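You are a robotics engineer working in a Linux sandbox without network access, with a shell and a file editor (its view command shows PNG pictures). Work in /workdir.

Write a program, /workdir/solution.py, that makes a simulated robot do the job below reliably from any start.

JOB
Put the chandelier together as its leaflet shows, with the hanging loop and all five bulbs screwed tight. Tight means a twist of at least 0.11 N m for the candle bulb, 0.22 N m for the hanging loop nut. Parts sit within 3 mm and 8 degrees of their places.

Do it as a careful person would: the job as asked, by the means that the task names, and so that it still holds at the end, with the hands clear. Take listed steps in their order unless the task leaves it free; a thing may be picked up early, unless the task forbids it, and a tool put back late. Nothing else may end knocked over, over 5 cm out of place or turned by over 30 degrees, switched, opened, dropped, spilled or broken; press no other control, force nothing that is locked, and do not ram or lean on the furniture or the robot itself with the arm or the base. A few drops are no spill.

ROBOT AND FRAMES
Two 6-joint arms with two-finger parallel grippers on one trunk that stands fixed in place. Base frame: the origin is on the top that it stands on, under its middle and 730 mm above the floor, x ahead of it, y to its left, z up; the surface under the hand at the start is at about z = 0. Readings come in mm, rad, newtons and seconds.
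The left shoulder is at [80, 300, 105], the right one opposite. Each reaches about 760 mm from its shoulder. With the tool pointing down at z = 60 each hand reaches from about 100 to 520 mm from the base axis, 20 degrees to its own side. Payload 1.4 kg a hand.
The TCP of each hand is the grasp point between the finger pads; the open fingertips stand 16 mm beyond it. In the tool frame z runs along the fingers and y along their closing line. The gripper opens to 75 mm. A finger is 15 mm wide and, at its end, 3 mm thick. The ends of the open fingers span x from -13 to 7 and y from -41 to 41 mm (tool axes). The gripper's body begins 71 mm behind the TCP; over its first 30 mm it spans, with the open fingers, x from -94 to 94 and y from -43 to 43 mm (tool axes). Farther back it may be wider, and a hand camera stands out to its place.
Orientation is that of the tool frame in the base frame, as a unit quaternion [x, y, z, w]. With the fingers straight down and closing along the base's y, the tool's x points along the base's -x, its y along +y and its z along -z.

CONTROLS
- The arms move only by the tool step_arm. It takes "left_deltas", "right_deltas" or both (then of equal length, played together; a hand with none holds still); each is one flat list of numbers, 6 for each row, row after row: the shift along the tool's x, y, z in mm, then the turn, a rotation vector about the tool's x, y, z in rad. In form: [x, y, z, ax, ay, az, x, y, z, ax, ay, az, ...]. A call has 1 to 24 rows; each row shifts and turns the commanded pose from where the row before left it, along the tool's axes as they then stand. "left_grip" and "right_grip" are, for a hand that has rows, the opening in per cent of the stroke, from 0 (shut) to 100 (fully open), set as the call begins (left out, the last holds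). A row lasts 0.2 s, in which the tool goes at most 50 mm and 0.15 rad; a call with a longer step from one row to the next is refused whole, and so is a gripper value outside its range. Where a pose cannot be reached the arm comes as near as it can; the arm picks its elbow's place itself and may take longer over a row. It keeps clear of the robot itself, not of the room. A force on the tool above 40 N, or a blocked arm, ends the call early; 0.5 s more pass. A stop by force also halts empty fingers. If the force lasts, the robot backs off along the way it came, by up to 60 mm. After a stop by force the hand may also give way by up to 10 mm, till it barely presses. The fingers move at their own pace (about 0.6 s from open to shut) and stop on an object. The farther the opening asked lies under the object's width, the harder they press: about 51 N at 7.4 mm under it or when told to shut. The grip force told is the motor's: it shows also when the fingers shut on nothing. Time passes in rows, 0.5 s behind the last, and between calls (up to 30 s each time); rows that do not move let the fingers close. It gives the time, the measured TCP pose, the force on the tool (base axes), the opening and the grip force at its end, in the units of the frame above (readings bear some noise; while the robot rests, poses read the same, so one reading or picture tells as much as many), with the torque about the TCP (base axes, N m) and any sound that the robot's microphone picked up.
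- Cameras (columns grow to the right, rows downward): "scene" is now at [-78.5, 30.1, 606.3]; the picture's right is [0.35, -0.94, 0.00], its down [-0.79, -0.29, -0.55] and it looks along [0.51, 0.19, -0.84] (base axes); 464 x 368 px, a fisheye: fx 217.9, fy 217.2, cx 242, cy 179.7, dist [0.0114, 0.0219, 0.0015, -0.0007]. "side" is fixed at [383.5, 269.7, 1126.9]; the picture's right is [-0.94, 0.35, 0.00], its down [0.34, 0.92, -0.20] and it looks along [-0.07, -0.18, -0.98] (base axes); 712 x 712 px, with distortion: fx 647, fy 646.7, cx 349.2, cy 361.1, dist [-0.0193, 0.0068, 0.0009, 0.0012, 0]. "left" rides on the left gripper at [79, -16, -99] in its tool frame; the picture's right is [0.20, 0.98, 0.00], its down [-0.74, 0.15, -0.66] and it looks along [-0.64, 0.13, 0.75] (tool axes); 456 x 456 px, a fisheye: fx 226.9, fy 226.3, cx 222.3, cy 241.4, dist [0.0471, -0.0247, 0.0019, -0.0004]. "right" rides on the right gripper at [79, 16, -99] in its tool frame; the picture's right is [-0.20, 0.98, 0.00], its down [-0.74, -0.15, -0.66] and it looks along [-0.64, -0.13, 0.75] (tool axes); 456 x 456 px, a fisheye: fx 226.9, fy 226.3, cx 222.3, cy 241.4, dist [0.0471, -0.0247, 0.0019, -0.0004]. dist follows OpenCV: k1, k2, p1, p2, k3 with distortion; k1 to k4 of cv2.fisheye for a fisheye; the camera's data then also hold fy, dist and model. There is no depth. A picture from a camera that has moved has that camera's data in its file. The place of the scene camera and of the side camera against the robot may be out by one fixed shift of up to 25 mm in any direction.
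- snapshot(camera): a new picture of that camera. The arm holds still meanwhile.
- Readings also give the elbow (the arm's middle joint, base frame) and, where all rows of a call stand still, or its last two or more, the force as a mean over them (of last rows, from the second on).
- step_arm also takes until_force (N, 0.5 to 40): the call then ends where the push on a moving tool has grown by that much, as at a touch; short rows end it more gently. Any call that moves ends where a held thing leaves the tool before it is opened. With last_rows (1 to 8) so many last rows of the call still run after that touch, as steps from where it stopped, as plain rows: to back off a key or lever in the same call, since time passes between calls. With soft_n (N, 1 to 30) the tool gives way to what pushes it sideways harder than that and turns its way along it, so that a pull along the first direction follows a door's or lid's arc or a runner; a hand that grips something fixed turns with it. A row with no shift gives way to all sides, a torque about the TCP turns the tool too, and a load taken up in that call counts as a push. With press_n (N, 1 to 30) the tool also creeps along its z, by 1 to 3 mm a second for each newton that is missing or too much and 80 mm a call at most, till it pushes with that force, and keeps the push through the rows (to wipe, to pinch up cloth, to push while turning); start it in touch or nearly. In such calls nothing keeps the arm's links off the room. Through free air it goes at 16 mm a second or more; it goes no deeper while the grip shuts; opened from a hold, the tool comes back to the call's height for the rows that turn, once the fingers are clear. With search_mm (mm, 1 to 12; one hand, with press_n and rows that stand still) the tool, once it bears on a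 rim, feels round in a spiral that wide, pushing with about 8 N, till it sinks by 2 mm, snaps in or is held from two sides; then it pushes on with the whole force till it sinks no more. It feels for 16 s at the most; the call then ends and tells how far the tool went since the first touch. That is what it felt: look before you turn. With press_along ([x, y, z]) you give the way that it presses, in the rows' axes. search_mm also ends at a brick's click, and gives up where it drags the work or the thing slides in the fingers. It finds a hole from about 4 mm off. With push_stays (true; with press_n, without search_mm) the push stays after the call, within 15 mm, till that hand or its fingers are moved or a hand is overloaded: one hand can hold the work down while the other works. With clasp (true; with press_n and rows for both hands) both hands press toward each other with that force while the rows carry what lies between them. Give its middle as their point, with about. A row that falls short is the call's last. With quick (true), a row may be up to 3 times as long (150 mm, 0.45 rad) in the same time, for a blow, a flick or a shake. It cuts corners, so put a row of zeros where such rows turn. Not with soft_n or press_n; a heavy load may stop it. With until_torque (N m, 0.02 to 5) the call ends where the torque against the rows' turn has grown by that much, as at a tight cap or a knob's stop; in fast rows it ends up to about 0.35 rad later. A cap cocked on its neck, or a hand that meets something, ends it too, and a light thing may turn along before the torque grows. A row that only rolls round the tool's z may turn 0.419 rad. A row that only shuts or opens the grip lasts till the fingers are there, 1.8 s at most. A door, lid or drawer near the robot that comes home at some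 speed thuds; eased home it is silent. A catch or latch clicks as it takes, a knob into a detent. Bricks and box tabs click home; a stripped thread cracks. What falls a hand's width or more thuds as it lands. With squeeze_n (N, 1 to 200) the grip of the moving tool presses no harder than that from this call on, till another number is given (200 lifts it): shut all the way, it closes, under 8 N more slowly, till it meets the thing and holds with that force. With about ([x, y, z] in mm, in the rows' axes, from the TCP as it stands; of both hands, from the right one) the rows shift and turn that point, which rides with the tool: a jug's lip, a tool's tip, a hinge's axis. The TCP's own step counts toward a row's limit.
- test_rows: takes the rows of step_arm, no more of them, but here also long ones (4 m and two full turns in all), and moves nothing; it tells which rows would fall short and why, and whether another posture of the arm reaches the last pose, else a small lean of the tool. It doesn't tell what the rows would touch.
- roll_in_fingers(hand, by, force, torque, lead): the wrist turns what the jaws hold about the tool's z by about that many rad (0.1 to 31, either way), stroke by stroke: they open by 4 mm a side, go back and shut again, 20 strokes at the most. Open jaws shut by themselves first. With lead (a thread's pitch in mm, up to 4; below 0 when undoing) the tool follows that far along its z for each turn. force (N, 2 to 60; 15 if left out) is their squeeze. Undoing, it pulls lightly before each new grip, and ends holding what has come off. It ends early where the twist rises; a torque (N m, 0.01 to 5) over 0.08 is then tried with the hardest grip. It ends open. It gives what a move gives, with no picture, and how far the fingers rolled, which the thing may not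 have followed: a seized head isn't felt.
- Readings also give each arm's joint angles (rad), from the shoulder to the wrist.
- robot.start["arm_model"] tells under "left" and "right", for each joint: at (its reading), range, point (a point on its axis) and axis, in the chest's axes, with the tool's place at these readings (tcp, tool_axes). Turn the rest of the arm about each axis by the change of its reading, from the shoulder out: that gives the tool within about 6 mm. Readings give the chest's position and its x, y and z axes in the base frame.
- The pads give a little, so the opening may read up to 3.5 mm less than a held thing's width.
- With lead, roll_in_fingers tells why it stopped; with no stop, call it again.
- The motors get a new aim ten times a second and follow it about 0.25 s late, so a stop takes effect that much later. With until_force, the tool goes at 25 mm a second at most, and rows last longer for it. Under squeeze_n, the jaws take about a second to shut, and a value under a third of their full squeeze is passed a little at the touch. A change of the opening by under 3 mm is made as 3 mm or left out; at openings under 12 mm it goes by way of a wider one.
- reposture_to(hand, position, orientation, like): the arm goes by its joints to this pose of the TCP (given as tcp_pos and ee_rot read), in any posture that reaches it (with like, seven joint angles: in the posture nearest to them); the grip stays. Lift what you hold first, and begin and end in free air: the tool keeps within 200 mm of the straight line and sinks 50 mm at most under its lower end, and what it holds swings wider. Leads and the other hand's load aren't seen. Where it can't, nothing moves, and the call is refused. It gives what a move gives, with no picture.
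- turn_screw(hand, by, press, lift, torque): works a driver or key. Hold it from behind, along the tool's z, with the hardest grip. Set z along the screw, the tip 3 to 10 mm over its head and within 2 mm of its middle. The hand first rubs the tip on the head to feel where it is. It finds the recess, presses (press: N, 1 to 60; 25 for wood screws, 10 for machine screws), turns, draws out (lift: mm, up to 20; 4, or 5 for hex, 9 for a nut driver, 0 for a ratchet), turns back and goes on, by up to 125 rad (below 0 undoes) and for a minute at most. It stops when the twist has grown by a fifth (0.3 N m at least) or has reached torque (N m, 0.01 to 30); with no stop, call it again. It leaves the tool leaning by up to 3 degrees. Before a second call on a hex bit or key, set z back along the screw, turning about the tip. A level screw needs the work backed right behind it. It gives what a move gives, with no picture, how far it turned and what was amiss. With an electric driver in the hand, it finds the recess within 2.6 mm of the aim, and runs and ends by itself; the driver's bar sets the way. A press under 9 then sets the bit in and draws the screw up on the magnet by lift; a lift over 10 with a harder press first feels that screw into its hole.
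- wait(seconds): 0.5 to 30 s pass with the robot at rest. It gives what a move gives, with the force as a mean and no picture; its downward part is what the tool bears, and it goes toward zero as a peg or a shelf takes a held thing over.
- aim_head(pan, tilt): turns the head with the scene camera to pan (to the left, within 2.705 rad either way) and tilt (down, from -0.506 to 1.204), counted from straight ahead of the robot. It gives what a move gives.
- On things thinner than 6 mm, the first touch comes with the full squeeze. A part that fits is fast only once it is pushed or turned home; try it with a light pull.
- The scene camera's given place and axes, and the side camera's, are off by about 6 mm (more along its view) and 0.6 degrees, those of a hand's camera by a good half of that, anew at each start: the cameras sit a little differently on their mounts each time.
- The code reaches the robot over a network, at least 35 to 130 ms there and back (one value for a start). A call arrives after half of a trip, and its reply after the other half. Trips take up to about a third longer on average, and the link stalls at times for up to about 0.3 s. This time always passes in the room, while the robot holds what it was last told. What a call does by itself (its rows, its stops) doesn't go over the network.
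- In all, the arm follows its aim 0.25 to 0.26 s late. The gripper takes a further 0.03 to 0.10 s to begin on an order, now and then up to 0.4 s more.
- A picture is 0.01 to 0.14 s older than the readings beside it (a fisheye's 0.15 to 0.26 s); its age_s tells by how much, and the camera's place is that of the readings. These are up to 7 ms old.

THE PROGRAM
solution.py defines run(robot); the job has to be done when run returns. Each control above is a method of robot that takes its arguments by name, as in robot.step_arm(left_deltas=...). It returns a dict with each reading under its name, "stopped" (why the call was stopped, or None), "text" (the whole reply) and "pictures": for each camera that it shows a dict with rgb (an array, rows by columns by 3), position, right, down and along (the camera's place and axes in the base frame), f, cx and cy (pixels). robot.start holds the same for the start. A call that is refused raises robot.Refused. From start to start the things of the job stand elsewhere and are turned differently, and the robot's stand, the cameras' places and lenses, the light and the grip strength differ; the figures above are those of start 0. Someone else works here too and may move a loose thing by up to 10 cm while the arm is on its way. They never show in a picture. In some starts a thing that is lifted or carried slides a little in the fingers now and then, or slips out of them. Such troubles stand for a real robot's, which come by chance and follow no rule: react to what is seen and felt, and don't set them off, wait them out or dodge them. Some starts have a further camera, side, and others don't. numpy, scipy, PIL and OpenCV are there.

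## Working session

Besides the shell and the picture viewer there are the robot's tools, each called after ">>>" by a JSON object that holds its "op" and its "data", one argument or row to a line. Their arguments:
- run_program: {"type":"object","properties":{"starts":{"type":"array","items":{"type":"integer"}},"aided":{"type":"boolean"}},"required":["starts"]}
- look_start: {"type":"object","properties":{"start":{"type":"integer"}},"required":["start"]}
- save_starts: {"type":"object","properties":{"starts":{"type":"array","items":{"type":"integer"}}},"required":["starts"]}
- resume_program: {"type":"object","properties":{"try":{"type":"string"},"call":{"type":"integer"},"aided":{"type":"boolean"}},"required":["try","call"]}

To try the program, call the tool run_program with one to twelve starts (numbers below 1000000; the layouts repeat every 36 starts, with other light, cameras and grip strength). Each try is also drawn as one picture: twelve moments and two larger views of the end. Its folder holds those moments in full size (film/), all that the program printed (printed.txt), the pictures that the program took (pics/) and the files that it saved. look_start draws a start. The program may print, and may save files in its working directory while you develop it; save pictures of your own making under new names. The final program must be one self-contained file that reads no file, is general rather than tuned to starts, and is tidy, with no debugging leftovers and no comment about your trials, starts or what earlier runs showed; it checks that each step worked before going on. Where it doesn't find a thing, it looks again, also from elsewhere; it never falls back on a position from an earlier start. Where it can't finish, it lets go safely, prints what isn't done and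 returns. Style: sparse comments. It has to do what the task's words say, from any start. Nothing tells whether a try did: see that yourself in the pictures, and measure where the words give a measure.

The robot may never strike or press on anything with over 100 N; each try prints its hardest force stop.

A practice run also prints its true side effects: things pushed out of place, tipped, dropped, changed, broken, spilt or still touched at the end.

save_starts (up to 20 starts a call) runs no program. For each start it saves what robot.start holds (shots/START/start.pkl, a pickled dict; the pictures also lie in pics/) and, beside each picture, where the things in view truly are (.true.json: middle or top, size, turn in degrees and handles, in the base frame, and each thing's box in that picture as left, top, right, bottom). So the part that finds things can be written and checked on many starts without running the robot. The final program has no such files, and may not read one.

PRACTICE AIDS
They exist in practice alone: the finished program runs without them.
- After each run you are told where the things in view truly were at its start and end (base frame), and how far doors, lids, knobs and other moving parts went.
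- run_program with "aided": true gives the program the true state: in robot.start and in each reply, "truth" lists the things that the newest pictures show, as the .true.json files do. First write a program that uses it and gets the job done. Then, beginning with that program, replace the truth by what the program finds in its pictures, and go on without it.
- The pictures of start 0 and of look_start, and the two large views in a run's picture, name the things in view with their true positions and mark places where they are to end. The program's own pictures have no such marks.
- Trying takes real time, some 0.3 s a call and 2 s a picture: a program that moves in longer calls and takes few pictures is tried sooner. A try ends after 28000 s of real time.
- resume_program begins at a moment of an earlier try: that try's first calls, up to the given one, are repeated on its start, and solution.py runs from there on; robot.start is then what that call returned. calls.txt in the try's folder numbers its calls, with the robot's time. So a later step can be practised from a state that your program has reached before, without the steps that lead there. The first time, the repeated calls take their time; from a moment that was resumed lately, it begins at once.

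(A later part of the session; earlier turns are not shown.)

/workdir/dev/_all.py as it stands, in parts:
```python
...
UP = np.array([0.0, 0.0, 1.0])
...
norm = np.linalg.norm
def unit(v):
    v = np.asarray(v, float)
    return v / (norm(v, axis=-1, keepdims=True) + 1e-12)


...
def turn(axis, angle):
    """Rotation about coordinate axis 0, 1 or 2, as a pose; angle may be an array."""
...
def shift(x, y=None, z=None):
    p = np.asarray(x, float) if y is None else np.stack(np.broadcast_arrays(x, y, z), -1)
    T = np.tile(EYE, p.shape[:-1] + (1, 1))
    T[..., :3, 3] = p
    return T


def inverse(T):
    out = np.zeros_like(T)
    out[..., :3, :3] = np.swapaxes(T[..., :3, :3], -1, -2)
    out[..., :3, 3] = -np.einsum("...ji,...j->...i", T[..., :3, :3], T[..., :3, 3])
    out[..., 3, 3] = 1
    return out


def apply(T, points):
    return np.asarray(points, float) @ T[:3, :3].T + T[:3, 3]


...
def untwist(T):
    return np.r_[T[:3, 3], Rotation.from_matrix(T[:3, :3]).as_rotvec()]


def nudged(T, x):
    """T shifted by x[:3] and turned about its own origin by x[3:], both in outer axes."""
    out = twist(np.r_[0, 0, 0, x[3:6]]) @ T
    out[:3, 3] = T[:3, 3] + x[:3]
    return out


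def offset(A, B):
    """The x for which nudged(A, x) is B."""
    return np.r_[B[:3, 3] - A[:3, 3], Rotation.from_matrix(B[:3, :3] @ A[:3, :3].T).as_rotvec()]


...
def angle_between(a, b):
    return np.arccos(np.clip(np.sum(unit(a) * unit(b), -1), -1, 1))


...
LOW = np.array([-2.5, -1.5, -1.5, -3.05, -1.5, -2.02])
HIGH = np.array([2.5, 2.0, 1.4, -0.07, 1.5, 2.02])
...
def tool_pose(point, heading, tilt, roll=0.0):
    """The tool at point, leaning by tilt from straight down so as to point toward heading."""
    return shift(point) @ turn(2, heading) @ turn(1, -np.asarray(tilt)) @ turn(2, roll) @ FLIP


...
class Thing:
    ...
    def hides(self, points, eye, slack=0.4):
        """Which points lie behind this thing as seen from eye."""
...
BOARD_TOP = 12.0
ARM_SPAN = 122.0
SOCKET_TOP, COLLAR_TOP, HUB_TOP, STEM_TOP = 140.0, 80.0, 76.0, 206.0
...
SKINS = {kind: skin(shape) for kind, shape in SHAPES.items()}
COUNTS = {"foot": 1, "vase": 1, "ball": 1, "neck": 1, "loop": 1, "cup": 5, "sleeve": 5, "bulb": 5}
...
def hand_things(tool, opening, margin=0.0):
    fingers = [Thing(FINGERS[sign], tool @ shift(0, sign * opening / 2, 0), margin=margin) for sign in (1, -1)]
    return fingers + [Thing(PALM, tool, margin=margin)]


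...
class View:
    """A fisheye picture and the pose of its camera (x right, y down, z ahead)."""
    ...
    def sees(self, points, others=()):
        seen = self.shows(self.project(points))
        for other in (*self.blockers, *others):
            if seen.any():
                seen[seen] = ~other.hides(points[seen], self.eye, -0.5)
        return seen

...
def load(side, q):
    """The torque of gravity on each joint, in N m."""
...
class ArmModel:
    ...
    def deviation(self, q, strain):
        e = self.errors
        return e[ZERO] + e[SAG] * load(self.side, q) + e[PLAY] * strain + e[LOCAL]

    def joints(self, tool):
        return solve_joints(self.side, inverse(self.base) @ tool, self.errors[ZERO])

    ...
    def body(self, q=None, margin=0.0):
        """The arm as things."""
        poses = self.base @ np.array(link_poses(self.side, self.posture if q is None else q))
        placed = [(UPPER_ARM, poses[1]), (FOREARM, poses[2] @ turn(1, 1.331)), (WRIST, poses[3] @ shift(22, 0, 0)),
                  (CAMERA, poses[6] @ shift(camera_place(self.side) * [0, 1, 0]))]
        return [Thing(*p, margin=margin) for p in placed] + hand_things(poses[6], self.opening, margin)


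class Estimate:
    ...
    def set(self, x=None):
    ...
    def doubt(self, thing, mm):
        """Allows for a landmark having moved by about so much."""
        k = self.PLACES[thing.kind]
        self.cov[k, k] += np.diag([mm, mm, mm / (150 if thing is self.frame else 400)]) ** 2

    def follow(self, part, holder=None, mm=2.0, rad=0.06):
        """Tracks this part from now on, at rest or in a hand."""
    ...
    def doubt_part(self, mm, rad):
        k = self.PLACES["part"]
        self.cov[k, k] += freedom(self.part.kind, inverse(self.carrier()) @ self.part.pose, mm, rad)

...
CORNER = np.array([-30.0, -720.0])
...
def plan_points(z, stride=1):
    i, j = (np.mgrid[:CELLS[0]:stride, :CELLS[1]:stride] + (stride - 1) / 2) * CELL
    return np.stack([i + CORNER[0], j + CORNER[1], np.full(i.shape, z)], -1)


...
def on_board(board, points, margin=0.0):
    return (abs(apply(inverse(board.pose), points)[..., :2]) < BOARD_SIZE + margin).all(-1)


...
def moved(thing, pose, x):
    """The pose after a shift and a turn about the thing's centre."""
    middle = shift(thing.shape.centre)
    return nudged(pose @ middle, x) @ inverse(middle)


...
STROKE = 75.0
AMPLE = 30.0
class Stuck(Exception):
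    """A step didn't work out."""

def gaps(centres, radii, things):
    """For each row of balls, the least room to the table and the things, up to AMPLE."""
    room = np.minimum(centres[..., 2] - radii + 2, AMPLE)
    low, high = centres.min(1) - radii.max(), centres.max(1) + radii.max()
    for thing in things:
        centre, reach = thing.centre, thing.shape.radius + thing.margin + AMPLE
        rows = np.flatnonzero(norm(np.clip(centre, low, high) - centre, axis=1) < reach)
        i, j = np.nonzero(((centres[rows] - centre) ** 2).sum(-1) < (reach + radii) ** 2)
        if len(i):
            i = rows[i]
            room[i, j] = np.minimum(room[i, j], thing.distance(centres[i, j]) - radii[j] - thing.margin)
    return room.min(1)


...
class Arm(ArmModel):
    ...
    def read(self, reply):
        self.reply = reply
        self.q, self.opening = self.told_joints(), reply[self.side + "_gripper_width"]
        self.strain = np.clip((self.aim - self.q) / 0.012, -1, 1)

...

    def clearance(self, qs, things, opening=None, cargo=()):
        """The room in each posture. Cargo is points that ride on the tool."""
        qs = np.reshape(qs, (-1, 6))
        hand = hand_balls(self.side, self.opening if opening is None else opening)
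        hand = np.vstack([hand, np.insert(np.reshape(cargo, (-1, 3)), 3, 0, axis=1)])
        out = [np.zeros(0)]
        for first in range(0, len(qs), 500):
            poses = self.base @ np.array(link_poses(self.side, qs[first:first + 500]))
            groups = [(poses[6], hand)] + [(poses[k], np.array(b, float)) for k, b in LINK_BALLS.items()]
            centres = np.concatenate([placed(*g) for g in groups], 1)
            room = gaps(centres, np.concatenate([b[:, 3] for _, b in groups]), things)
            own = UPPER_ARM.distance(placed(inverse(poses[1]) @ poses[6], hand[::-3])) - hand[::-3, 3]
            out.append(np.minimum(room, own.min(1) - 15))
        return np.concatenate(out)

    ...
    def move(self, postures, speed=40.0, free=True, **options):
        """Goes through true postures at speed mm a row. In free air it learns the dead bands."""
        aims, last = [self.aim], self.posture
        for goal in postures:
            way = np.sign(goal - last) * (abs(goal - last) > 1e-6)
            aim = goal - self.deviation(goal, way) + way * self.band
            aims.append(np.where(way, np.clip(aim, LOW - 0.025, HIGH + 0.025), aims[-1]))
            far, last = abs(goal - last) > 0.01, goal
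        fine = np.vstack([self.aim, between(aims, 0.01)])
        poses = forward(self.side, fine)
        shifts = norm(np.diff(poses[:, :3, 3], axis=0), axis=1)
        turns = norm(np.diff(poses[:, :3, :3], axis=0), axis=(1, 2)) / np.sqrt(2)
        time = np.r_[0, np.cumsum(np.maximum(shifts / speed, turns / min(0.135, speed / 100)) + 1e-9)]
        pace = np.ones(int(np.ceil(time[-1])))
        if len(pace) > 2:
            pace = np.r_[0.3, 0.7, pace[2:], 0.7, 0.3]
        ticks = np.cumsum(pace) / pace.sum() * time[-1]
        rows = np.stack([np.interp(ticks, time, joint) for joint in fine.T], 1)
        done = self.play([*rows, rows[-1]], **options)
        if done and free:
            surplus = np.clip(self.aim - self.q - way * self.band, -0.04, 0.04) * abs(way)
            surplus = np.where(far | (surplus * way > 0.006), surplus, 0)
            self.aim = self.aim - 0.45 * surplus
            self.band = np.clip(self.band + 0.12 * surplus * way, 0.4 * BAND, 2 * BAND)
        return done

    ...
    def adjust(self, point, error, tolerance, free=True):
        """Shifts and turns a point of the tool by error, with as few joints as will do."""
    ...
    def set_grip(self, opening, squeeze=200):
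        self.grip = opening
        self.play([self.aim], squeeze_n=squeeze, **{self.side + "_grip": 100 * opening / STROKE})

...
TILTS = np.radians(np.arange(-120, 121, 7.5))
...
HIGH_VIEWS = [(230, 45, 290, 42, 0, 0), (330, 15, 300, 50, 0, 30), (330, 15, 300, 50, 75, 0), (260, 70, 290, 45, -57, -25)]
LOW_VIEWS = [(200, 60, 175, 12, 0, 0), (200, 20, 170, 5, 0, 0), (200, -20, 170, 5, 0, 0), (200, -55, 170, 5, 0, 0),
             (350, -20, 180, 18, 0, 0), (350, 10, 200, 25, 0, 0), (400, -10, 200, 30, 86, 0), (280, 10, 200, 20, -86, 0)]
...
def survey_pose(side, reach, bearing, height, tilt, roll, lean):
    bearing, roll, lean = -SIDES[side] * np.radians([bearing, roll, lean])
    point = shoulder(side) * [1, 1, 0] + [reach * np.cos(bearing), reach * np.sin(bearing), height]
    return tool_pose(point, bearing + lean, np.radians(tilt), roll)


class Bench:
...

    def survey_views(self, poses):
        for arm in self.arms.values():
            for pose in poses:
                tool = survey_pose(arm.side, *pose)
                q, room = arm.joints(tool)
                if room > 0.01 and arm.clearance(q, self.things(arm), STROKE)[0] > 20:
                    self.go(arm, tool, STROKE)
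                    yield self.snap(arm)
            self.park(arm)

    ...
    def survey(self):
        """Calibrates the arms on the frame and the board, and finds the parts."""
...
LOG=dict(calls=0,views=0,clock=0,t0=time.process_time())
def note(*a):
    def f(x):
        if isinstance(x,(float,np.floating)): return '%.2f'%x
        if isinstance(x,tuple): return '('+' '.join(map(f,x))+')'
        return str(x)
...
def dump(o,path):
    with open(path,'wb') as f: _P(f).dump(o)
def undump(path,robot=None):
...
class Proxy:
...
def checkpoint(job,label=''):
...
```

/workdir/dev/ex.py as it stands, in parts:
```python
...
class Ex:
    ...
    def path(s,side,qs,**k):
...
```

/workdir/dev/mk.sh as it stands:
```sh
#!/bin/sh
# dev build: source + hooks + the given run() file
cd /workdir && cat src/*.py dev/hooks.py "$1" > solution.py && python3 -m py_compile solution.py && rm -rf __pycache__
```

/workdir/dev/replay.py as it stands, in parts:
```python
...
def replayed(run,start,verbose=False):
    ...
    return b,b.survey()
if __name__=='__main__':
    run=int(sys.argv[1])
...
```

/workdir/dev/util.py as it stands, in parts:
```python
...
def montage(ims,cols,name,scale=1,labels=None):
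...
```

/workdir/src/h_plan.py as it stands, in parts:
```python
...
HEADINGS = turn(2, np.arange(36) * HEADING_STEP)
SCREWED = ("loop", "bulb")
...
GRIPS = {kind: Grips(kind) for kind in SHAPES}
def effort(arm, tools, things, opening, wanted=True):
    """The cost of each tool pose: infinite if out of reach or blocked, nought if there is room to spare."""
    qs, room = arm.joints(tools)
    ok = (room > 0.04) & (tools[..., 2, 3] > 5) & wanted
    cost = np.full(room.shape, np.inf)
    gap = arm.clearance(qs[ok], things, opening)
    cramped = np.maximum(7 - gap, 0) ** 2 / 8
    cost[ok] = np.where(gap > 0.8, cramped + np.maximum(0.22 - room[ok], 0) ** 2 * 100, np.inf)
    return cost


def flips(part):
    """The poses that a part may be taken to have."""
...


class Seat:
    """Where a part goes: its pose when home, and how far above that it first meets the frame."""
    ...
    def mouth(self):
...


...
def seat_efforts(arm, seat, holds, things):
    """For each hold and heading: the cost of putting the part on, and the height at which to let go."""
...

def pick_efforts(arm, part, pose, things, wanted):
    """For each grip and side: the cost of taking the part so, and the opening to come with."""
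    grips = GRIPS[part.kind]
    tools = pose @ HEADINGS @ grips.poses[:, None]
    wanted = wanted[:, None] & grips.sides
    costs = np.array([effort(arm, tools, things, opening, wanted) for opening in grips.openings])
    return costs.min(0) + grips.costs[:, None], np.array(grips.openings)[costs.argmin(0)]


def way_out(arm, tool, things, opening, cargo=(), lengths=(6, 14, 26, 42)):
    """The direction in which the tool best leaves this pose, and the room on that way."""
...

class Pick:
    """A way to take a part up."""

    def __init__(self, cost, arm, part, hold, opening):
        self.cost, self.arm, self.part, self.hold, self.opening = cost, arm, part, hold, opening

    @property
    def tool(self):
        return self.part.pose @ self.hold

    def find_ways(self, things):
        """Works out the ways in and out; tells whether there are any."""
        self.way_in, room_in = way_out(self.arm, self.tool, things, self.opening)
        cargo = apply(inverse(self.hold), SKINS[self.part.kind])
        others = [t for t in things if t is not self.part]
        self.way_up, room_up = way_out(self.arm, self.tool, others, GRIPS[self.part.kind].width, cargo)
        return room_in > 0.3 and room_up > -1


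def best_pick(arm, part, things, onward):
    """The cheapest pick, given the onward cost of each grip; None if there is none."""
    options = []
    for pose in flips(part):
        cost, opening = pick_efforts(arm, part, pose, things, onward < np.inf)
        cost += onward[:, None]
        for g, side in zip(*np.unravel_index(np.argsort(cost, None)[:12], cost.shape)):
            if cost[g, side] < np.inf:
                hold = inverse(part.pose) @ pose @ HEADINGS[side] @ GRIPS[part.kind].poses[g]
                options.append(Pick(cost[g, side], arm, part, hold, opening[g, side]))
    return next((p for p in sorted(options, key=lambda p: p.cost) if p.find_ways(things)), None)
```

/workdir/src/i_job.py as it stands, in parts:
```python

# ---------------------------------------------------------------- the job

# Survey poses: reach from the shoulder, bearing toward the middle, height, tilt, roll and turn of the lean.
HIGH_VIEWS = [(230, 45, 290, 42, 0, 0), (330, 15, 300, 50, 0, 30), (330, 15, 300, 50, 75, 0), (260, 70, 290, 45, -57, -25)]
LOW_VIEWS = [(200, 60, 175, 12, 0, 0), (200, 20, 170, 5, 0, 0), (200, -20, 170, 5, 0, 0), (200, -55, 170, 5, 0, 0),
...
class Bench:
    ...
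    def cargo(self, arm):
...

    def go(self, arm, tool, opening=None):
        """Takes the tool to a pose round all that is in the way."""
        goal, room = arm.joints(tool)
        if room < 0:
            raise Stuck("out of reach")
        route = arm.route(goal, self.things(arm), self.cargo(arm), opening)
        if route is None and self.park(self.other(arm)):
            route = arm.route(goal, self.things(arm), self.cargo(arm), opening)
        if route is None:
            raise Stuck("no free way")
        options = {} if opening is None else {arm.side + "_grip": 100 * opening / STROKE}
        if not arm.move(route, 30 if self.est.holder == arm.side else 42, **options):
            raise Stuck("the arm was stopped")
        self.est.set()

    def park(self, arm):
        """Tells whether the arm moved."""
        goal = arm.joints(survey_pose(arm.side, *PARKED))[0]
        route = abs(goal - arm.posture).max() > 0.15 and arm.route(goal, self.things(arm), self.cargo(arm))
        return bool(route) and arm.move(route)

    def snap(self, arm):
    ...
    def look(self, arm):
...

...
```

```bash
cd /workdir && python3 - <<'EOF'
p='src/g_arm.py'; s=open(p).read()
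s=s.replace('''        aims, last = [self.aim], self.posture
        for goal in postures:
            way = np.sign(goal - last) * (abs(goal - last) > 1e-6)
            aim = goal - self.deviation(goal, way) + way * self.band
            aims.append(np.where(way, np.clip(aim, LOW - 0.025, HIGH + 0.025), aims[-1]))
            far, last = abs(goal - last) > 0.01, goal
''','''        aims, last = [self.aim], self.posture
        for goal in postures:
            way = np.sign(goal - last) * (abs(goal - last) > 1e-6)
            for q, slack in [(last, 0.75)] * (speed < 25) + [(goal, 1)]:
                aim = np.clip(q - self.deviation(q, way) + way * self.band * slack, LOW - 0.025, HIGH + 0.025)
                aims.append(np.where((aim - aims[-1]) * way > 0, aim, aims[-1]) if slack < 1 else
                            np.where(way, aim, aims[-1]))
            far, last = abs(goal - last) > 0.01, goal
''')
open(p,'w').write(s)

p='src/h_plan.py'; s=open(p).read()
s=s.replace('''    cost[ok] = np.where(gap > 0.8, cramped + np.maximum(0.22 - room[ok], 0) ** 2 * 100, np.inf)
''','''    strained = np.maximum(0.22 - room[ok], 0) ** 2 * 100 + qs[ok][:, 4:] ** 2 @ [0.15, 0.06]
    cost[ok] = np.where(gap > 0.8, cramped + strained, np.inf)
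''')
s=s[:s.index("class Pick:")]+'''class Pick:
    """A way to take up a part that is taken to have this pose."""

    def __init__(self, cost, arm, part, pose, hold, opening):
        self.cost, self.arm, self.part, self.pose, self.hold, self.opening = cost, arm, part, pose, hold, opening

    def find_ways(self, things):
        """Works out the ways in and out; tells whether there are any."""
        tool, kind = self.pose @ self.hold, self.part.kind
        self.way_in, room_in = way_out(self.arm, tool, things, self.opening)
        others = [t for t in things if t is not self.part]
        self.way_up, room_up = way_out(self.arm, tool, others, GRIPS[kind].width, apply(inverse(self.hold), SKINS[kind]))
        return room_in > 0.3 and room_up > -1


def best_pick(arm, part, things, onward):
    """The cheapest pick, given the onward cost of each grip; None if there is none."""
    options = []
    for pose in flips(part):
        cost, opening = pick_efforts(arm, part.kind, pose, things, onward < np.inf)
        cost += onward[:, None]
        for g, side in zip(*np.unravel_index(np.argsort(cost, None)[:12], cost.shape)):
            if cost[g, side] < np.inf:
                hold = HEADINGS[side] @ GRIPS[part.kind].poses[g]
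                options.append(Pick(cost[g, side], arm, part, pose, hold, opening[g, side]))
    return next((p for p in sorted(options, key=lambda p: p.cost) if p.find_ways(things)), None)


def vantage(arm, target, across, things):
    """A tool pose from which the camera sees the target well, looking along the level direction across."""
    bearing, far, rise, aside, tilt = np.array(list(itertools.product(
        np.arange(24) * np.pi / 12, (170, 230, 300), (0.15, 0.5), (-0.6, 0, 0.6), (0.25, 0.55, 0.85)))).T
    eyes = target + far[:, None] * unit(np.stack([-np.cos(bearing), -np.sin(bearing), rise], 1))
    tools = tool_pose(eyes, bearing + aside, tilt) @ shift(-arm.mount[:3, 3])
    tools = np.concatenate([arm.tool[None], tools])
    qs, room = arm.joints(tools)
    cameras = tools @ arm.mount
    sight = target - cameras[:, :3, 3]
    cost = norm(sight, axis=1) / (abs(unit(sight) @ across) + 0.01) + 25 * abs(qs - arm.posture).max(1)
    cost[0] *= 0.8
    ok = np.flatnonzero((room > 0.06) & (angle_between(sight, cameras[:, :3, 2]) < 0.8))
    ok = ok[arm.clearance(qs[ok], things, STROKE) > 18]
    probes = target + np.array([(0, 0, -22), (0, 0, -8), (0, 0, 6), (0, 0, 20)]) + 10 * np.cross(UP, across) * [[1], [-1], [1], [-1]]
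    best = (np.inf, None)
    for k in ok[np.argsort(cost[ok])]:
        if cost[k] > best[0]:
            break
        eye = cameras[k, :3, 3]
        near = probes + 32 * unit(eye - probes)
        hidden = np.any([t.hides(near, eye, -2) for t in things + hand_things(tools[k], STROKE)], 0)
        best = min(best, (cost[k] * (1 + 2 * hidden.mean()), k), key=lambda b: b[0])
    return None if best[1] is None else tools[best[1]]
'''
s=s.replace('''def pick_efforts(arm, part, pose, things, wanted):''','''def pick_efforts(arm, kind, pose, things, wanted):''').replace("    grips = GRIPS[part.kind]\n    tools = pose","    grips = GRIPS[kind]\n    tools = pose")
open(p,'w').write(s)
EOF
git mv 2>/dev/null; mv src/i_job.py src/i_bench.py
python3 - <<'EOF'
p='/workdir/src/i_bench.py'; s=open(p).read()
s=s.replace("# ---------------------------------------------------------------- the job","# ---------------------------------------------------------------- looking round")
s=s.replace("HIGH_VIEWS = [(230, 45, 290, 42, 0, 0), (330, 15, 300, 50, 0, 30), (330, 15, 300, 50, 75, 0), (260, 70, 290, 45, -57, -25)]","HIGH_VIEWS = [(230, 45, 290, 42, 0, 0), (330, 15, 300, 50, 0, 30), (330, 15, 300, 50, 75, 0), (330, 50, 310, 50, -50, -25)]")
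old=s[s.index("    def go(self, arm, tool"):s.index("    def park(self")]
s=s.replace(old,'''    def go(self, arm, tool, opening=None):
        """Takes the tool to a pose round all that is in the way."""
        goal, room = arm.joints(tool)
        if room < 0:
            raise Stuck("out of reach")
        self.make_room(arm, goal)
        route = arm.route(goal, self.things(arm), self.cargo(arm), opening)
        if route is None and self.park(self.other(arm)):
            route = arm.route(goal, self.things(arm), self.cargo(arm), opening)
        if route is None:
            raise Stuck("no free way")
        options = {} if opening is None else {arm.side + "_grip": 100 * opening / STROKE}
        if not arm.move(route, 30 if self.est.holder == arm.side else 42, **options):
            raise Stuck("the arm was stopped")
        self.est.set()

    def make_room(self, arm, postures):
        if arm.clearance(postures, self.other(arm).body(margin=22), table=False).min() < 5:
            self.park(self.other(arm))

''')
open(p,'w').write(s)
p='/workdir/src/g_arm.py'; s=open(p).read()
s=s.replace('''def gaps(centres, radii, things):
    """For each row of balls, the least room to the table and the things, up to AMPLE."""
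    room = np.minimum(centres[..., 2] - radii + 2, AMPLE)
''','''def gaps(centres, radii, things, table):
    """For each row of balls, the least room to the things and perhaps the table, up to AMPLE."""
    room = np.minimum(centres[..., 2] - radii + (2 if table else 999), AMPLE)
''').replace("def clearance(self, qs, things, opening=None, cargo=()):","def clearance(self, qs, things, opening=None, cargo=(), table=True):").replace("for _, b in groups]), things)","for _, b in groups]), things, table)")
open(p,'w').write(s)
EOF
cat > /workdir/src/j_job.py <<'EOF'


# ---------------------------------------------------------------- the job

STANDOFF = 42.0
FINE = np.array([0.35, 0.35, 1.0, 0.012, 0.012, 0.1])
COARSE = np.array([0.7, 0.7, 0.7, 0.03, 0.03, 0.03])


class Job(Bench):

    def slide(self, arm, tool, speed=15.0, free=True):
        """Takes the tool straight to a pose."""
        line = arm.line(tool)
        self.make_room(arm, line)
        if not arm.move(line, speed, free):
            raise Stuck("the arm was stopped")
        self.est.set()

    def settle(self, part):
        """Stands a part exactly upright on the top under it if it nearly is. Tells whether it was."""
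        points = apply(part.pose, SKINS[part.kind])
        over = on_board(self.board, points)
        ground = BOARD_TOP * over.any()
        if part.kind == "cup" and abs(points[:, 2].min() - ground - 8) < 3:
            ground += 8
        if abs(part.axis[2]) < 0.994 or over.any() != over.all() or abs(points[:, 2].min() - ground) > 4:
            return False
        axis = UP * np.sign(part.axis[2])
        part.pose = moved(part, part.pose, np.r_[0, 0, 0, np.cross(part.axis, axis)])
        part.pose = shift(0, 0, ground - apply(part.pose, SKINS[part.kind])[:, 2].min()) @ part.pose
        return True

    def take(self, pick):
        """Picks a part up."""
        arm, part, est, grips = pick.arm, pick.part, self.est, GRIPS[pick.part.kind]
        part.pose = pick.pose
        est.follow(None)
        self.go(arm, shift(STANDOFF * pick.way_in) @ pick.pose @ pick.hold, pick.opening)
        est.follow(part, None, *(((2.5, 2.5, 0.5), 0.01) if self.settle(part) else (2.5, 0.1)))
        for distance in (14, 0):
            if not self.look(arm):
                raise Missing(part)
            note("take", distance, offset(pick.pose, part.pose))
            pick.pose = part.pose
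            if distance and not pick.find_ways(self.things()):
                raise Stuck("no room to grip")
            self.slide(arm, shift(distance * pick.way_in) @ part.pose @ pick.hold)
        for _ in range(4):
            self.look(arm)
            error = offset(arm.tool, part.pose @ pick.hold)
            note("grasp error", error)
            if norm(error / COARSE) < 2.2 or not arm.adjust(arm.tool[:3, 3], error, COARSE):
                break
        arm.set_grip(0, grips.squeeze)
        note("width", arm.opening, grips.width)
        if abs(arm.opening - grips.width + 1) > 4:
            self.let_go(arm, pick.opening)
            raise Missing(part)
        self.loose.remove(part)
        part.pose = shift(-arm.tool[:3, 1] * apply(inverse(arm.tool) @ part.pose, part.shape.centre)[1]) @ part.pose
        est.follow(part, arm.side, 1.0, 0.06)
        self.slide(arm, shift(STANDOFF * pick.way_up) @ arm.tool)
        self.check_hold(arm)
        note("in hand", untwist(inverse(pick.hold) @ inverse(part.pose) @ arm.tool))

    def check_hold(self, arm):
        part = self.est.part
        if arm.opening < GRIPS[part.kind].width - 8 or not self.look(arm):
            raise Missing(part)

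    def let_go(self, arm, opening):
        """Opens the fingers and draws them back."""
        arm.set_grip(opening)
        way, _ = way_out(arm, arm.tool, self.things(), opening)
        self.slide(arm, shift(STANDOFF * way) @ arm.tool, 20)

    def watch(self, arm, target, tools):
        """Posts the other camera where it sees what this arm's own can't. Gives the arms that then see the target."""
        other = self.other(arm)
        sight = target - (tools[0] @ arm.mount)[:3, 3]
        things = self.things() + [t for q in arm.joints(np.array(tools))[0] for t in arm.body(q, 8)]
        tool = vantage(other, target, unit(np.cross(UP, sight)), things + arm.body(margin=8))
        if tool is None:
            self.park(other)
            return [arm]
        if norm(offset(other.tool, tool)) > 1:
            self.go(other, tool, STROKE)
        note("watch", norm(target - (tool @ other.mount)[:3, 3]))
        return [other, arm]

    def misfit(self, goal):
        """The shift and turn that bring the held part's foot to a pose, apart from a turn about its axis."""
        part = self.est.part
        return np.r_[goal[:3, 3] - part.pose[:3, 3], np.cross(part.axis, goal[:3, 2]) * [1, 1, 0]]

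    def tool_for(self, arm, goal):
        part = self.est.part
        return nudged(part.pose, self.misfit(goal)) @ inverse(part.pose) @ arm.tool

    def enter(self, arm, eyes, seat):
        """Lines the held part up with the mouth of its seat and lets it in."""
        est, pressed = self.est, False
        for _ in range(24):
            seen = [self.look(eye) for eye in eyes]
            if not any(seen) or arm.opening < GRIPS[seat.kind].width - 8:
                raise Missing(est.part)
            error = self.misfit(seat.mouth)
            height, aside, lean = -error[2], norm(error[:2]), norm(error[3:])
            note("enter", error[:3], error[3:5] * 1000, seen, est.x[72:75])
            if height < -2.5 and aside < 2.5:
                return
            if pressed or height < 0.5:
                want = 3.0
            elif height < 5 and aside < 0.6 and lean < 0.035:
                want = -6.0
            else:
                want = np.clip(height, 2.0, 3.0) if height < 12 else 7.0
            pressed = want < 0
            if pressed or height > 12:
                self.slide(arm, self.tool_for(arm, seat.pose(seat.depth + want)), 8 if pressed else 15, not pressed)
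            elif not arm.adjust(est.part.pose[:3, 3], self.misfit(seat.pose(seat.depth + want)), FINE, height > 1.5):
                pressed = True
                self.slide(arm, self.tool_for(arm, seat.pose(seat.depth - 6)), 8, False)
            est.doubt_part(*((0.5, 0.03) if pressed else (0.05, 0.002)))
            est.doubt(self.frame, 0.5 if pressed else 0.02)
        raise Stuck("it doesn't go in")

    def put_on(self, arm, seat):
        """Carries the held part to its seat and lowers it; gives the arms that watch."""
        est, part = self.est, self.est.part
        hold = inverse(part.pose) @ arm.tool
        cost, release = seat_efforts(arm, seat, hold[None], self.things())
        k = cost[0].argmin()
        if cost[0, k] == np.inf:
            raise Stuck("held the wrong way")
        tools = [seat.pose(height) @ HEADINGS[k] @ hold for height in (seat.depth + 20, release[0, k])]
        note("put on", cost[0, k], "release", release[0, k])
        self.go(arm, tools[0])
        est.doubt_part(0.4, 0.02)
        eyes = self.watch(arm, seat.mouth[:3, 3], tools)
        self.enter(arm, eyes, seat)
        if seat.kind in SCREWED:
            return eyes
        height = seat.depth
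        while height > release[0, k] + 2:
            want = max(release[0, k], height - 45)
            self.slide(arm, self.tool_for(arm, seat.pose(want)), 10, False)
            est.doubt_part(0.5, 0.03)
            est.doubt(self.frame, 1.0)
            seen = [self.look(eye) for eye in eyes]
            error = self.misfit(seat.pose(want))
            note("lower", want, error[:3], error[3:5] * 1000, seen, est.x[72:75])
            height = want
        return eyes

    def mount(self, arm, seat):
        est, part = self.est, self.est.part
        eyes = self.put_on(arm, seat)
        est.follow(None)
        part.pose = seat.pose()
        est.mounted[part] = seat.local
        self.let_go(arm, GRIPS[seat.kind].openings[-1])
        del est.mounted[part]
        est.doubt(self.frame, 1.0)
        est.follow(part, None, 1.0, 0.03)
        seen = [self.look(eye) for eye in eyes]
        note("seated", self.misfit(seat.pose()), seen)
        est.follow(None)
        est.mounted[part] = seat.local

    def choose(self, seat):
        things, picks = self.things(), []
        for arm in self.arms.values():
            onward = seat_efforts(arm, seat, GRIPS[seat.kind].poses, things)[0].min(1)
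            picks += [best_pick(arm, part, things, onward) for part in self.loose if part.kind == seat.kind]
        return min(filter(None, picks), key=lambda p: p.cost, default=None)

    def seats(self):
        out, z = [], HUB_TOP
        for kind in ("foot", "vase", "ball", "neck", "loop"):
            out.append(Seat(kind, self.frame, 0, 0, z, STEM_TOP))
            z += SKINS[kind][:, 2].max()
        spots = [apply(turn(2, k * 0.4 * np.pi), (ARM_SPAN, 0, 0)) for k in range(5)]
        spots.sort(key=lambda p: -apply(self.frame.pose, p)[0])
        for kind, z in (("cup", COLLAR_TOP), ("sleeve", COLLAR_TOP + 2.7), ("bulb", SOCKET_TOP - 11)):
            out += [Seat(kind, self.frame, x, y, z, SOCKET_TOP) for x, y, _ in spots]
        return out
EOF
cd /workdir && python3 - <<'EOF'
p='src/g_arm.py'; s=open(p).read()
s=s.replace('''def gaps(''','''class Missing(Stuck):
    """A part isn't where it was thought to be."""

    def __init__(self, part):
        super().__init__(f"lost sight of a {part.kind}")
        self.part = part


def gaps(''',1)
open(p,'w').write(s)
EOF
cd dev && cat > t34.py <<'EOF'
from replay import *
def job_of(b):
    j=Job.__new__(Job); j.__dict__=b.__dict__; return j
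def theta(hold): return np.degrees(np.arctan2(hold[2,0],-hold[2,2]))
if __name__=='__main__':
  for start in map(int,sys.argv[2:]):
    b=job_of(replayed(int(sys.argv[1]),start)[0])
    for seat in b.seats():
        t=time.time(); p=b.choose(seat)
        if p is None: print(seat.kind,'NONE',time.time()-t); part=next(x for x in b.loose if x.kind==seat.kind)
        else:
            c,r=seat_efforts(p.arm,seat,p.hold[None],b.things()); k=c[0].argmin(); part=p.part
            tools=[seat.pose(h)@HEADINGS[k]@p.hold for h in (seat.depth+20,r[0,k])]; t1=time.time()-t
            o=b.other(p.arm); tg=seat.mouth[:3,3]; ac=unit(np.cross(UP,tg-(tools[0]@p.arm.mount)[:3,3]))
            v=vantage(o,tg,ac,b.things()+[x for q in p.arm.joints(np.array(tools))[0] for x in p.arm.body(q,8)])
            s=None if v is None else tg-(v@o.mount)[:3,3]
            print(seat.kind,p.arm.side,'cost %.1f seat %.1f release %.0f theta %.0f'%(p.cost,c[0,k],r[0,k],theta(p.hold)),p.arm.joints(tools[0])[0],'open',p.opening,None if v is None else '%.0f %.2f'%(norm(s),abs(unit(s)@ac)),'%.1f %.1f'%(t1,time.time()-t-t1))
        b.loose.remove(part); b.est.mounted[part]=seat.local; b.est.set()
EOF
python3 t34.py 11 0 1
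```

```text
foot right cost 4.3 seat 2.7 release 35 theta -45 [ 0.85  0.5  -0.75 -0.52  0.15  0.15] open 70 170 0.78 1.1 0.1
vase right cost 2.0 seat 0.8 release 23 theta -45 [ 0.85  0.53 -0.84 -0.47  0.15  0.15] open 59.8 170 0.91 0.8 0.0
ball right cost 0.4 seat 0.0 release 0 theta -45 [ 0.89  0.51 -0.78 -0.51 -0.   -0.01] open 54.4 170 0.73 0.6 0.1
neck NONE 0.34009695053100586
loop NONE 0.13541698455810547
cup left cost 0.3 seat 0.0 release 0 theta -30 [-0.42  0.63 -0.77 -0.36 -0.06 -0.08] open 68 230 0.91 1.4 0.1
cup left cost 0.3 seat 0.0 release 0 theta -30 [-0.71  0.6  -0.73 -0.38 -0.09 -0.13] open 68 230 0.73 1.5 0.1
cup left cost 0.3 seat 0.2 release 0 theta 30 [ 0.07  0.26 -0.08 -0.22 -0.52  1.7 ] open 68 230 0.85 1.2 0.0
cup left cost 0.3 seat 0.0 release 0 theta -23 [-0.89  0.16 -0.16 -0.38 -0.01  0.03] open 68 230 0.74 1.5 0.1
cup left cost 0.3 seat 0.0 release 0 theta -15 [-0.54 -0.07  0.07 -0.24 -0.01  0.03] open 68 300 0.62 1.1 0.2
sleeve right cost 0.5 seat 0.5 release 0 theta -53 [ 0.73  0.73 -0.86 -0.78 -0.02 -0.02] open 41 170 0.83 6.1 0.1
sleeve left cost 0.5 seat 0.5 release 0 theta -38 [-0.73  0.47 -0.58 -0.52  0.01  0.04] open 41 230 0.83 6.2 0.1
sleeve left cost 0.5 seat 0.5 release 0 theta -23 [-0.25  0.26 -0.38 -0.24  0.03  0.08] open 41 300 0.52 4.1 0.1
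sleeve right cost 0.5 seat 0.5 release 0 theta -23 [ 0.97  0.34 -0.52 -0.22 -0.03 -0.08] open 41 300 0.74 4.1 0.2
sleeve left cost 0.5 seat 0.5 release 0 theta -23 [-0.54 -0.16  0.05 -0.26 -0.    0.03] open 41 300 0.79 2.9 0.2
bulb right cost 4.6 seat 3.7 release 8 theta -60 [ 0.6   0.68 -0.74 -0.88  0.54  0.35] open 51 170 0.94 0.5 0.1
bulb right cost 0.4 seat 0.1 release 8 theta -53 [ 0.47  0.28 -0.23 -0.7   0.7   0.69] open 51 230 0.99 0.6 0.1
bulb left cost 1.9 seat 0.9 release 8 theta -75 [-0.31 -0.5   0.79 -1.57  0.14  0.05] open 51 300 0.88 0.4 0.0
bulb right cost 2.5 seat 1.1 release 8 theta -98 [ 0.56 -0.1   0.98 -2.69  1.01 -0.22] open 51 170 0.84 0.4 0.1
bulb NONE 0.2547750473022461
foot right cost 1.1 seat 0.0 release 0 theta -60 [ 0.99  0.24 -0.19 -1.09  0.06  0.02] open 70 170 0.92 1.1 0.0
vase right cost 23.7 seat 17.5 release 102 theta 68 [ 0.65  0.76 -0.71 -0.33  1.17 -1.89] open 51.8 230 0.85 1.1 0.1
ball left cost 0.3 seat 0.0 release 0 theta -30 [-0.51 -0.04 -0.21 -0.27 -0.01 -0.01] open 54.4 230 0.77 1.0 0.1
neck left cost 2.3 seat 0.0 release 0 theta -30 [-0.51 -0.04 -0.18 -0.29 -0.01 -0.01] open 40 230 0.77 0.6 0.1
loop NONE 0.16170644760131836
cup left cost 0.3 seat 0.0 release 0 theta -30 [-0.35  0.3  -0.27 -0.53 -0.09 -0.14] open 68 300 0.90 2.3 0.1
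cup left cost 0.3 seat 0.0 release 0 theta -23 [-0.71  0.39 -0.44 -0.33 -0.    0.02] open 68 230 0.65 2.5 0.2
cup left cost 0.3 seat 0.0 release 0 theta -15 [-0.12  0.12 -0.11 -0.25 -0.01 -0.04] open 68 300 0.74 1.2 0.1
cup left cost 0.3 seat 0.0 release 0 theta -15 [-0.9   0.01 -0.01 -0.26 -0.    0.04] open 68 300 0.52 1.3 0.2
cup left cost 0.3 seat 0.0 release 0 theta -23 [-0.45 -0.45  0.37 -0.29  0.04  0.11] open 68 300 0.72 0.7 0.1
sleeve left cost 0.5 seat 0.5 release 0 theta -30 [-0.35  0.34 -0.45 -0.4  -0.09 -0.14] open 41 230 0.92 4.6 0.2
sleeve left cost 0.5 seat 0.5 release 0 theta -23 [-0.71  0.44 -0.64 -0.19 -0.    0.02] open 41 230 0.65 5.5 0.2
sleeve left cost 0.5 seat 0.5 release 0 theta -53 [-0.1  -0.46  0.5  -0.95 -0.05 -0.04] open 41 300 0.99 3.1 0.1
sleeve left cost 0.7 seat 0.7 release 0 theta 37 [-1.38 -0.06  0.25 -0.2   0.64 -1.58] open 41 170 0.91 3.1 0.1
sleeve left cost 1.0 seat 0.5 release 0 theta -53 [-0.9  -0.76  0.53 -0.43  0.67  0.67] open 41 300 0.90 1.3 0.1
bulb right cost 3.5 seat 2.6 release 8 theta -60 [ 0.69  0.74 -0.84 -0.81  0.61  0.4 ] open 51 170 0.88 0.5 0.1
bulb right cost 0.4 seat 0.3 release 8 theta -60 [ 0.52  0.55 -0.59 -0.23  1.03  1.24] open 51 230 0.99 0.6 0.1
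bulb NONE 0.352985143661499
bulb right cost 1.3 seat 0.7 release 8 theta -75 [ 0.73  0.13  0.14 -0.93  1.25  0.89] open 51 170 0.56 0.5 0.1
bulb NONE 0.19997143745422363
```

```bash
cd /workdir/dev && cat > t35.py <<'EOF'
from t34 import *
import os
def cached(run,start):
    f=f'/tmp/b_{run}_{start}.pkl'
    if not os.path.exists(f):
        b=replayed(run,start)[0]; b.__dict__.pop('survey_views')
        for a in b.arms.values(): a.__dict__.pop('move'); a.robot=None; a.reply={}
        dump(b,f)
    return job_of(undump(f))
if __name__=='__main__':
  for start,kinds in ((0,('neck','loop')),(1,('loop',))):
    b=cached(11,start)
    for seat in b.seats()[:5]:
        part=next(x for x in b.loose if x.kind==seat.kind)
        if seat.kind in kinds:
            print(start,seat.kind,part.centre,part.axis,part.pose[:3,0],[(t.kind,round(float(t.distance(apply(part.pose,SKINS[part.kind])).min()),1)) for t in b.things(without=part) if t.distance(apply(part.pose,SKINS[part.kind])).min()<30])
            G=GRIPS[seat.kind]; print('  tilts',np.degrees(TILTS).round().astype(int).tolist())
            for arm in b.arms.values():
                on=seat_efforts(arm,seat,G.poses,b.things())[0].min(1).reshape(-1,len(TILTS)); pk=pick_efforts(arm,seat.kind,part.pose,b.things(),np.ones(len(G.poses),bool))[0].min(1).reshape(-1,len(TILTS))
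                f=lambda r:' '.join('  .' if x==np.inf else '%3.0f'%x for x in r)
                print('  ',arm.side); [print('    seat',f(r)) for r in on]; [print('    pick',f(r)) for r in pk]
        b.loose.remove(part); b.est.mounted[part]=seat.local; b.est.set()
EOF
python3 t35.py
```

```text
0 neck [ 234.96 -345.95    7.18] [-0.04  0.04  1.  ] [ 0.    1.   -0.04] [('bulb', 8.3), (None, 2.9)]
  tilts [-120, -112, -105, -98, -90, -82, -75, -68, -60, -53, -45, -38, -30, -22, -15, -7, 0, 7, 15, 22, 30, 38, 45, 53, 60, 68, 75, 82, 90, 98, 105, 112, 120]
   left
    seat   .   .   .   .   .   .   4   1   0   0   0   1   3   .   .   .   .   .   .   2   0   0   0   0   0   0   0   0   0   0   1   .   .
    seat   .   .   .   .   .   .   .   1   0   0   0   1   .   .   .   .   .   .   .   3   0   0   0   0   0   0   0   0   0   0   1   .   .
    seat   .   .   .   .   .   .   .   5   1   0   0   1   3   .   .   .   .   .   .   .   0   0   0   0   0   0   0   0   0   0   1   .   .
    pick   .   .   .   .   .   .   .   .   .   .   .   .   .   .   .   .   .   .   .   .   .   .   .   .   .   .   .   .   .   .   .   .   .
    pick   .   .   .   .   .   .   .   .   .   .   .   .   .   .   .   .   .   .   .   .   .   .   .   .   .   .   .   .   .   .   .   .   .
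    pick   .   .   .   .   .   .   .   .   .   .   .   .   .   .   .   .   .   .   .   .   .   .   .   .   .   .   .   .   .   .   .   .   .
   right
    seat   .   .   .   .   .   5   .   .   3   2   .   .   .   .   .   .   .   .   .   .   .   .   0   0   0   0   0   0   0   0   1   .   .
    seat   .   .   .   .   .   .   .   .   2   1   .   .   .   .   .   .   .   .   .   .   .   .   0   0   0   0   0   0   0   0   1   .   .
    seat   .   .   .   .   .   .   .   8   1   1   .   .   .   .   .   .   .   .   .   .   .   .   0   0   0   0   0   0   0   0   1   .   .
    pick   .   .   .   .   .   .   .   .   .   .   .   .   .   .   .   .   .   .   .   .   .   .   .   .   .   .   .   .   .   .   .   .   .
    pick   .   .   .   .   .   .   .   .   .   .   .   .   .   .   .   .   .   .   .   .   .   .   .   .   .   .   .   .   .   .   .   .   .
    pick   .   .   .   .   .   .   .   .   .   .   .   .   .   .   5   3   2   2   2   2   3   3   .   .   .   .   .   .   .   .   .   .   .
0 loop [ 158.83 -193.66    9.98] [-0.65 -0.72 -0.25] [ 0.74 -0.67  0.02] [('bulb', -0.1), (None, 12.1)]
  tilts [-120, -112, -105, -98, -90, -82, -75, -68, -60, -53, -45, -38, -30, -22, -15, -7, 0, 7, 15, 22, 30, 38, 45, 53, 60, 68, 75, 82, 90, 98, 105, 112, 120]
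   left
    seat   .   .   .   .   .   .   .   .   .   .   .   .   .   .   .   .   .   .   .   .   4   0   0   0   0   0   0   4   6   5   5   .   .
    seat   .   .   .   .   .   .   .   .   .   .   .   .   .   .   .   .   .   .   .   .   6   1   0   0   0   0   0   0   5   .   .   .   .
    seat   .   .   .   .   .   .   .   .   .   .   .   .   .   .   .   .   .   .   .   .   7   1   0   0   0   0   0   0   5   .   .   .   .
    pick   .   .   .   .   .   .   .   .   .   .   .   .   .   .   .   .   .   .   .   .   .   .   .   .   .   .   .   .   .   .   .   .   .
    pick   .   .   .   .   .   .   .   .   .   .   .   .   .   .   .   .   .   .   .   .   .   .   .   .   .   .   .   .   .   .   .   .   .
    pick   .   .   .   .   .   .   .   .   .   .   .   .   .   .   .   .   .   .   .   .   .   .   .   .   .   .   .   .   .   .   .   .   .
   right
    seat   .   .   .   .   .   .   .   .   .   .   .   .   .   .   .   .   .   .   .   .   .   .   5   1   0   0   0   4   5   5   5   .   .
    seat   .   .   .   .   .   .   .   .   .   .   .   .   .   .   .   .   .   .   .   .   .   .   .   2   0   0   0   0   5   8   5   .   .
    seat   .   .   .   .   .   .   .   .   .   .   .   .   .   .   .   .   .   .   .   .   .   .   .   2   1   0   0   0   5   .   .   .   .
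    pick   .   .   .   .   .   .   .   .   .   .   .   .   .   .   .   .   .   .   .   .   .   .   .   .   .   .   .   .   .   .   .   .   .
    pick   .   .   .   .   .   .   .   .   .   .   .   .   .   .   .   .   .   .   .   .   .   .   .   .   .   .   .   .   .   .   .   .   .
    pick   .   .   .   .   .   .   .   .   .   .   .   .   .   .   .   .   .   .   .   .   .   .   .   .   .   .   .   .   .   .   .   .   .
1 loop [ 361.65 -218.53   22.48] [-0.93 -0.27 -0.26] [ 0.28 -0.96  0.01] [(None, -0.5), (None, 0.2)]
  tilts [-120, -112, -105, -98, -90, -82, -75, -68, -60, -53, -45, -38, -30, -22, -15, -7, 0, 7, 15, 22, 30, 38, 45, 53, 60, 68, 75, 82, 90, 98, 105, 112, 120]
   left
    seat   .   .   .   .   .   .   .   .   .   .   .   .   .   .   .   .   .   .   .   .   3   1   0   0   0   0   0   4   6   5   5   .   .
    seat   .   .   .   .   .   .   .   .   .   .   .   .   .   .   .   .   .   .   .   .   4   1   0   0   0   0   0   0   5   .   .   .   .
    seat   .   .   .   .   .   .   .   .   .   .   .   .   .   .   .   .   .   .   .   .   5   1   0   0   0   0   0   0   5   .   .   .   .
    pick   .   .   .   .   .   .   .   .   .   .   .   .   .   .   .   .   .   .   .   .   .   .   .   .   .   .   .   .   .   .   .   .   .
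    pick   .   .   .   .   .   .   .   .   .   .   .   .   .   .   .   .   .   .   .   .   .   .   .   .   .   .   .   .   .   .   .   .   .
    pick   .   .   .   .   .   .   .   .   .   .   .   .   .   .   .   .   .   .   .   .   .   .   .   .   .   .   .   .   .   .   .   .   .
   right
    seat   .   .   .   .   .   .   .   .   .   .   .   .   .   .   .   .   .   .   .   .   .   .   .   2   0   0   0   4   8   6   4   7   .
    seat   .   .   .   .   .   .   .   .   .   .   .   .   .   .   .   .   .   .   .   .   .   .   .   2   0   0   0   0   5   8   4   .   .
    seat   .   .   .   .   .   .   .   .   .   .   .   .   .   .   .   .   .   .   .   .   .   .   .   3   1   0   0   0   5   .   6   .   .
    pick   .   .   .   .   .   .   .   .   .   .   .   .   .   .   .   .   .   .   .   .   .   .   .   .   .   .   .   .   .   .   .   .   .
    pick   .   .   .   .   .   .   .   .   .   .   .   .   .   .   .   .   .   .   .   .   .   .   .   .   .   .   .   .   .   .   .   .   .
    pick   .   .   .   .   .   .   .   .   .   .   .   .   .   .   .   .   .   .   .   .   .   .   .   .   .   .   .   .   .   .   .   .   .
```

```bash
cd /workdir/dev && cat > t36.py <<'EOF'
from t35 import *
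b=cached(11,0); b.loose=[]; b.est.landmarks=[]
pic=pickle.load(open('/workdir/shots/0/start.pkl','rb'))['pictures']
P=plan_points(15,3); tot=np.zeros(P.shape[:2])
for side,arm in b.arms.items():
  for p in HIGH_VIEWS+LOW_VIEWS:
    T=survey_pose(side,*p); q,room=arm.joints(T)
    v=View(pic[side],T@arm.mount); v.blockers=hand_things(T,75); d=norm(P-v.eye,axis=-1)
    s=v.sees(P.reshape(-1,3)).reshape(d.shape); tot+=s*(d<480)
    if side=='left': print(p,q,'%.2f'%room,arm.clearance(q,b.robot_things,75))
im=cv2.applyColorMap(np.clip(tot*28,0,255).astype(np.uint8),cv2.COLORMAP_JET)[...,::-1]; im=cv2.resize(im,None,fx=6,fy=6,interpolation=cv2.INTER_NEAREST)
for n in range(36):
    for t in TR.things(n):
        if t['name'] in NAMES: cv2.circle(im,(int((t['centre'][1]-CORNER[1])/1.5),int((t['centre'][0]-CORNER[0])/1.5)),3,(0,0,0),-1)
montage([im[::-1,::-1]],1,'a')
EOF
python3 t36.py
```

```text
(230, 45, 290, 42, 0, 0) [-0.76 -0.43  0.02 -0.31 -0.03 -0.01] 0.26 [30.]
(330, 15, 300, 50, 0, 30) [-0.07 -0.11 -0.17 -0.43 -0.53 -0.51] 0.38 [30.]
(330, 15, 300, 50, 75, 0) [-0.46 -0.31  0.12 -0.65  0.14 -1.18] 0.60 [30.]
(330, 50, 310, 50, -50, -25) [-0.92 -0.25 -0.05 -0.5   0.35  1.21] 0.45 [30.]
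(200, 60, 175, 12, 0, 0) [-1.03 -0.25  0.26 -0.21 -0.02 -0.02] 0.16 [30.]
(200, 20, 170, 5, 0, 0) [-0.35 -0.14  0.2  -0.13 -0.01 -0.  ] 0.08 [30.]
(200, -20, 170, 5, 0, 0) [ 0.33 -0.15  0.21 -0.13  0.01  0.02] 0.08 [30.]
(200, -55, 170, 5, 0, 0) [ 0.93 -0.16  0.22 -0.13  0.02  0.03] 0.08 [30.]
(350, -20, 180, 18, 0, 0) [ 0.33  0.22 -0.2  -0.31  0.01  0.01] 0.27 [30.]
(350, 10, 200, 25, 0, 0) [-0.18  0.13 -0.15 -0.39 -0.    0.  ] 0.35 [30.]
(400, -10, 200, 30, 86, 0) [ 0.03  0.09 -0.   -0.59  0.07 -1.38] 0.54 [30.]
(280, 10, 200, 20, -86, 0) [ 0.   -0.2   0.19 -0.32 -0.06  1.33] 0.27 [30.]
```

View /workdir/view/a.png

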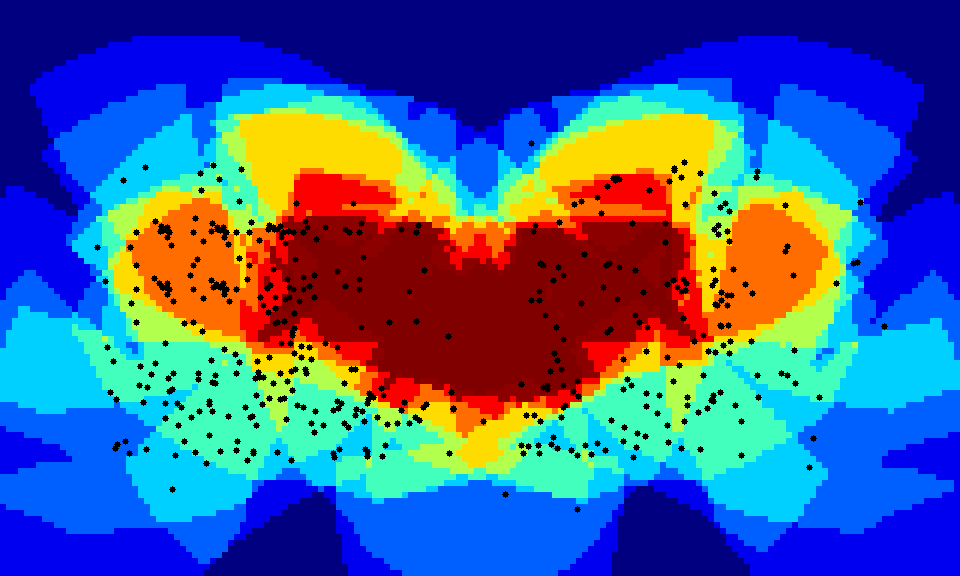

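```bash
cd /workdir && cat > dev/r_col.py <<'EOF'
def run(robot):
    import traceback
    robot=Proxy(robot); LOG['save']=True
    b=Job(robot); b.survey()
    note({k:n for k in COUNTS if (n:=sum(p.kind==k for p in b.loose))!=COUNTS[k]},b.est.x[72:78])
    checkpoint(b,'survey')
    try:
        for seat in b.seats()[:4]:
            p=b.choose(seat)
            note('==',seat.kind,p and (p.arm.side,p.cost))
            if p is None: break
            b.take(p); b.mount(p.arm,seat); checkpoint(b,seat.kind)
    except Stuck: traceback.print_exc(file=sys.stdout)
EOF
dev/mk.sh dev/r_col.py
```

```text
(no output)
```

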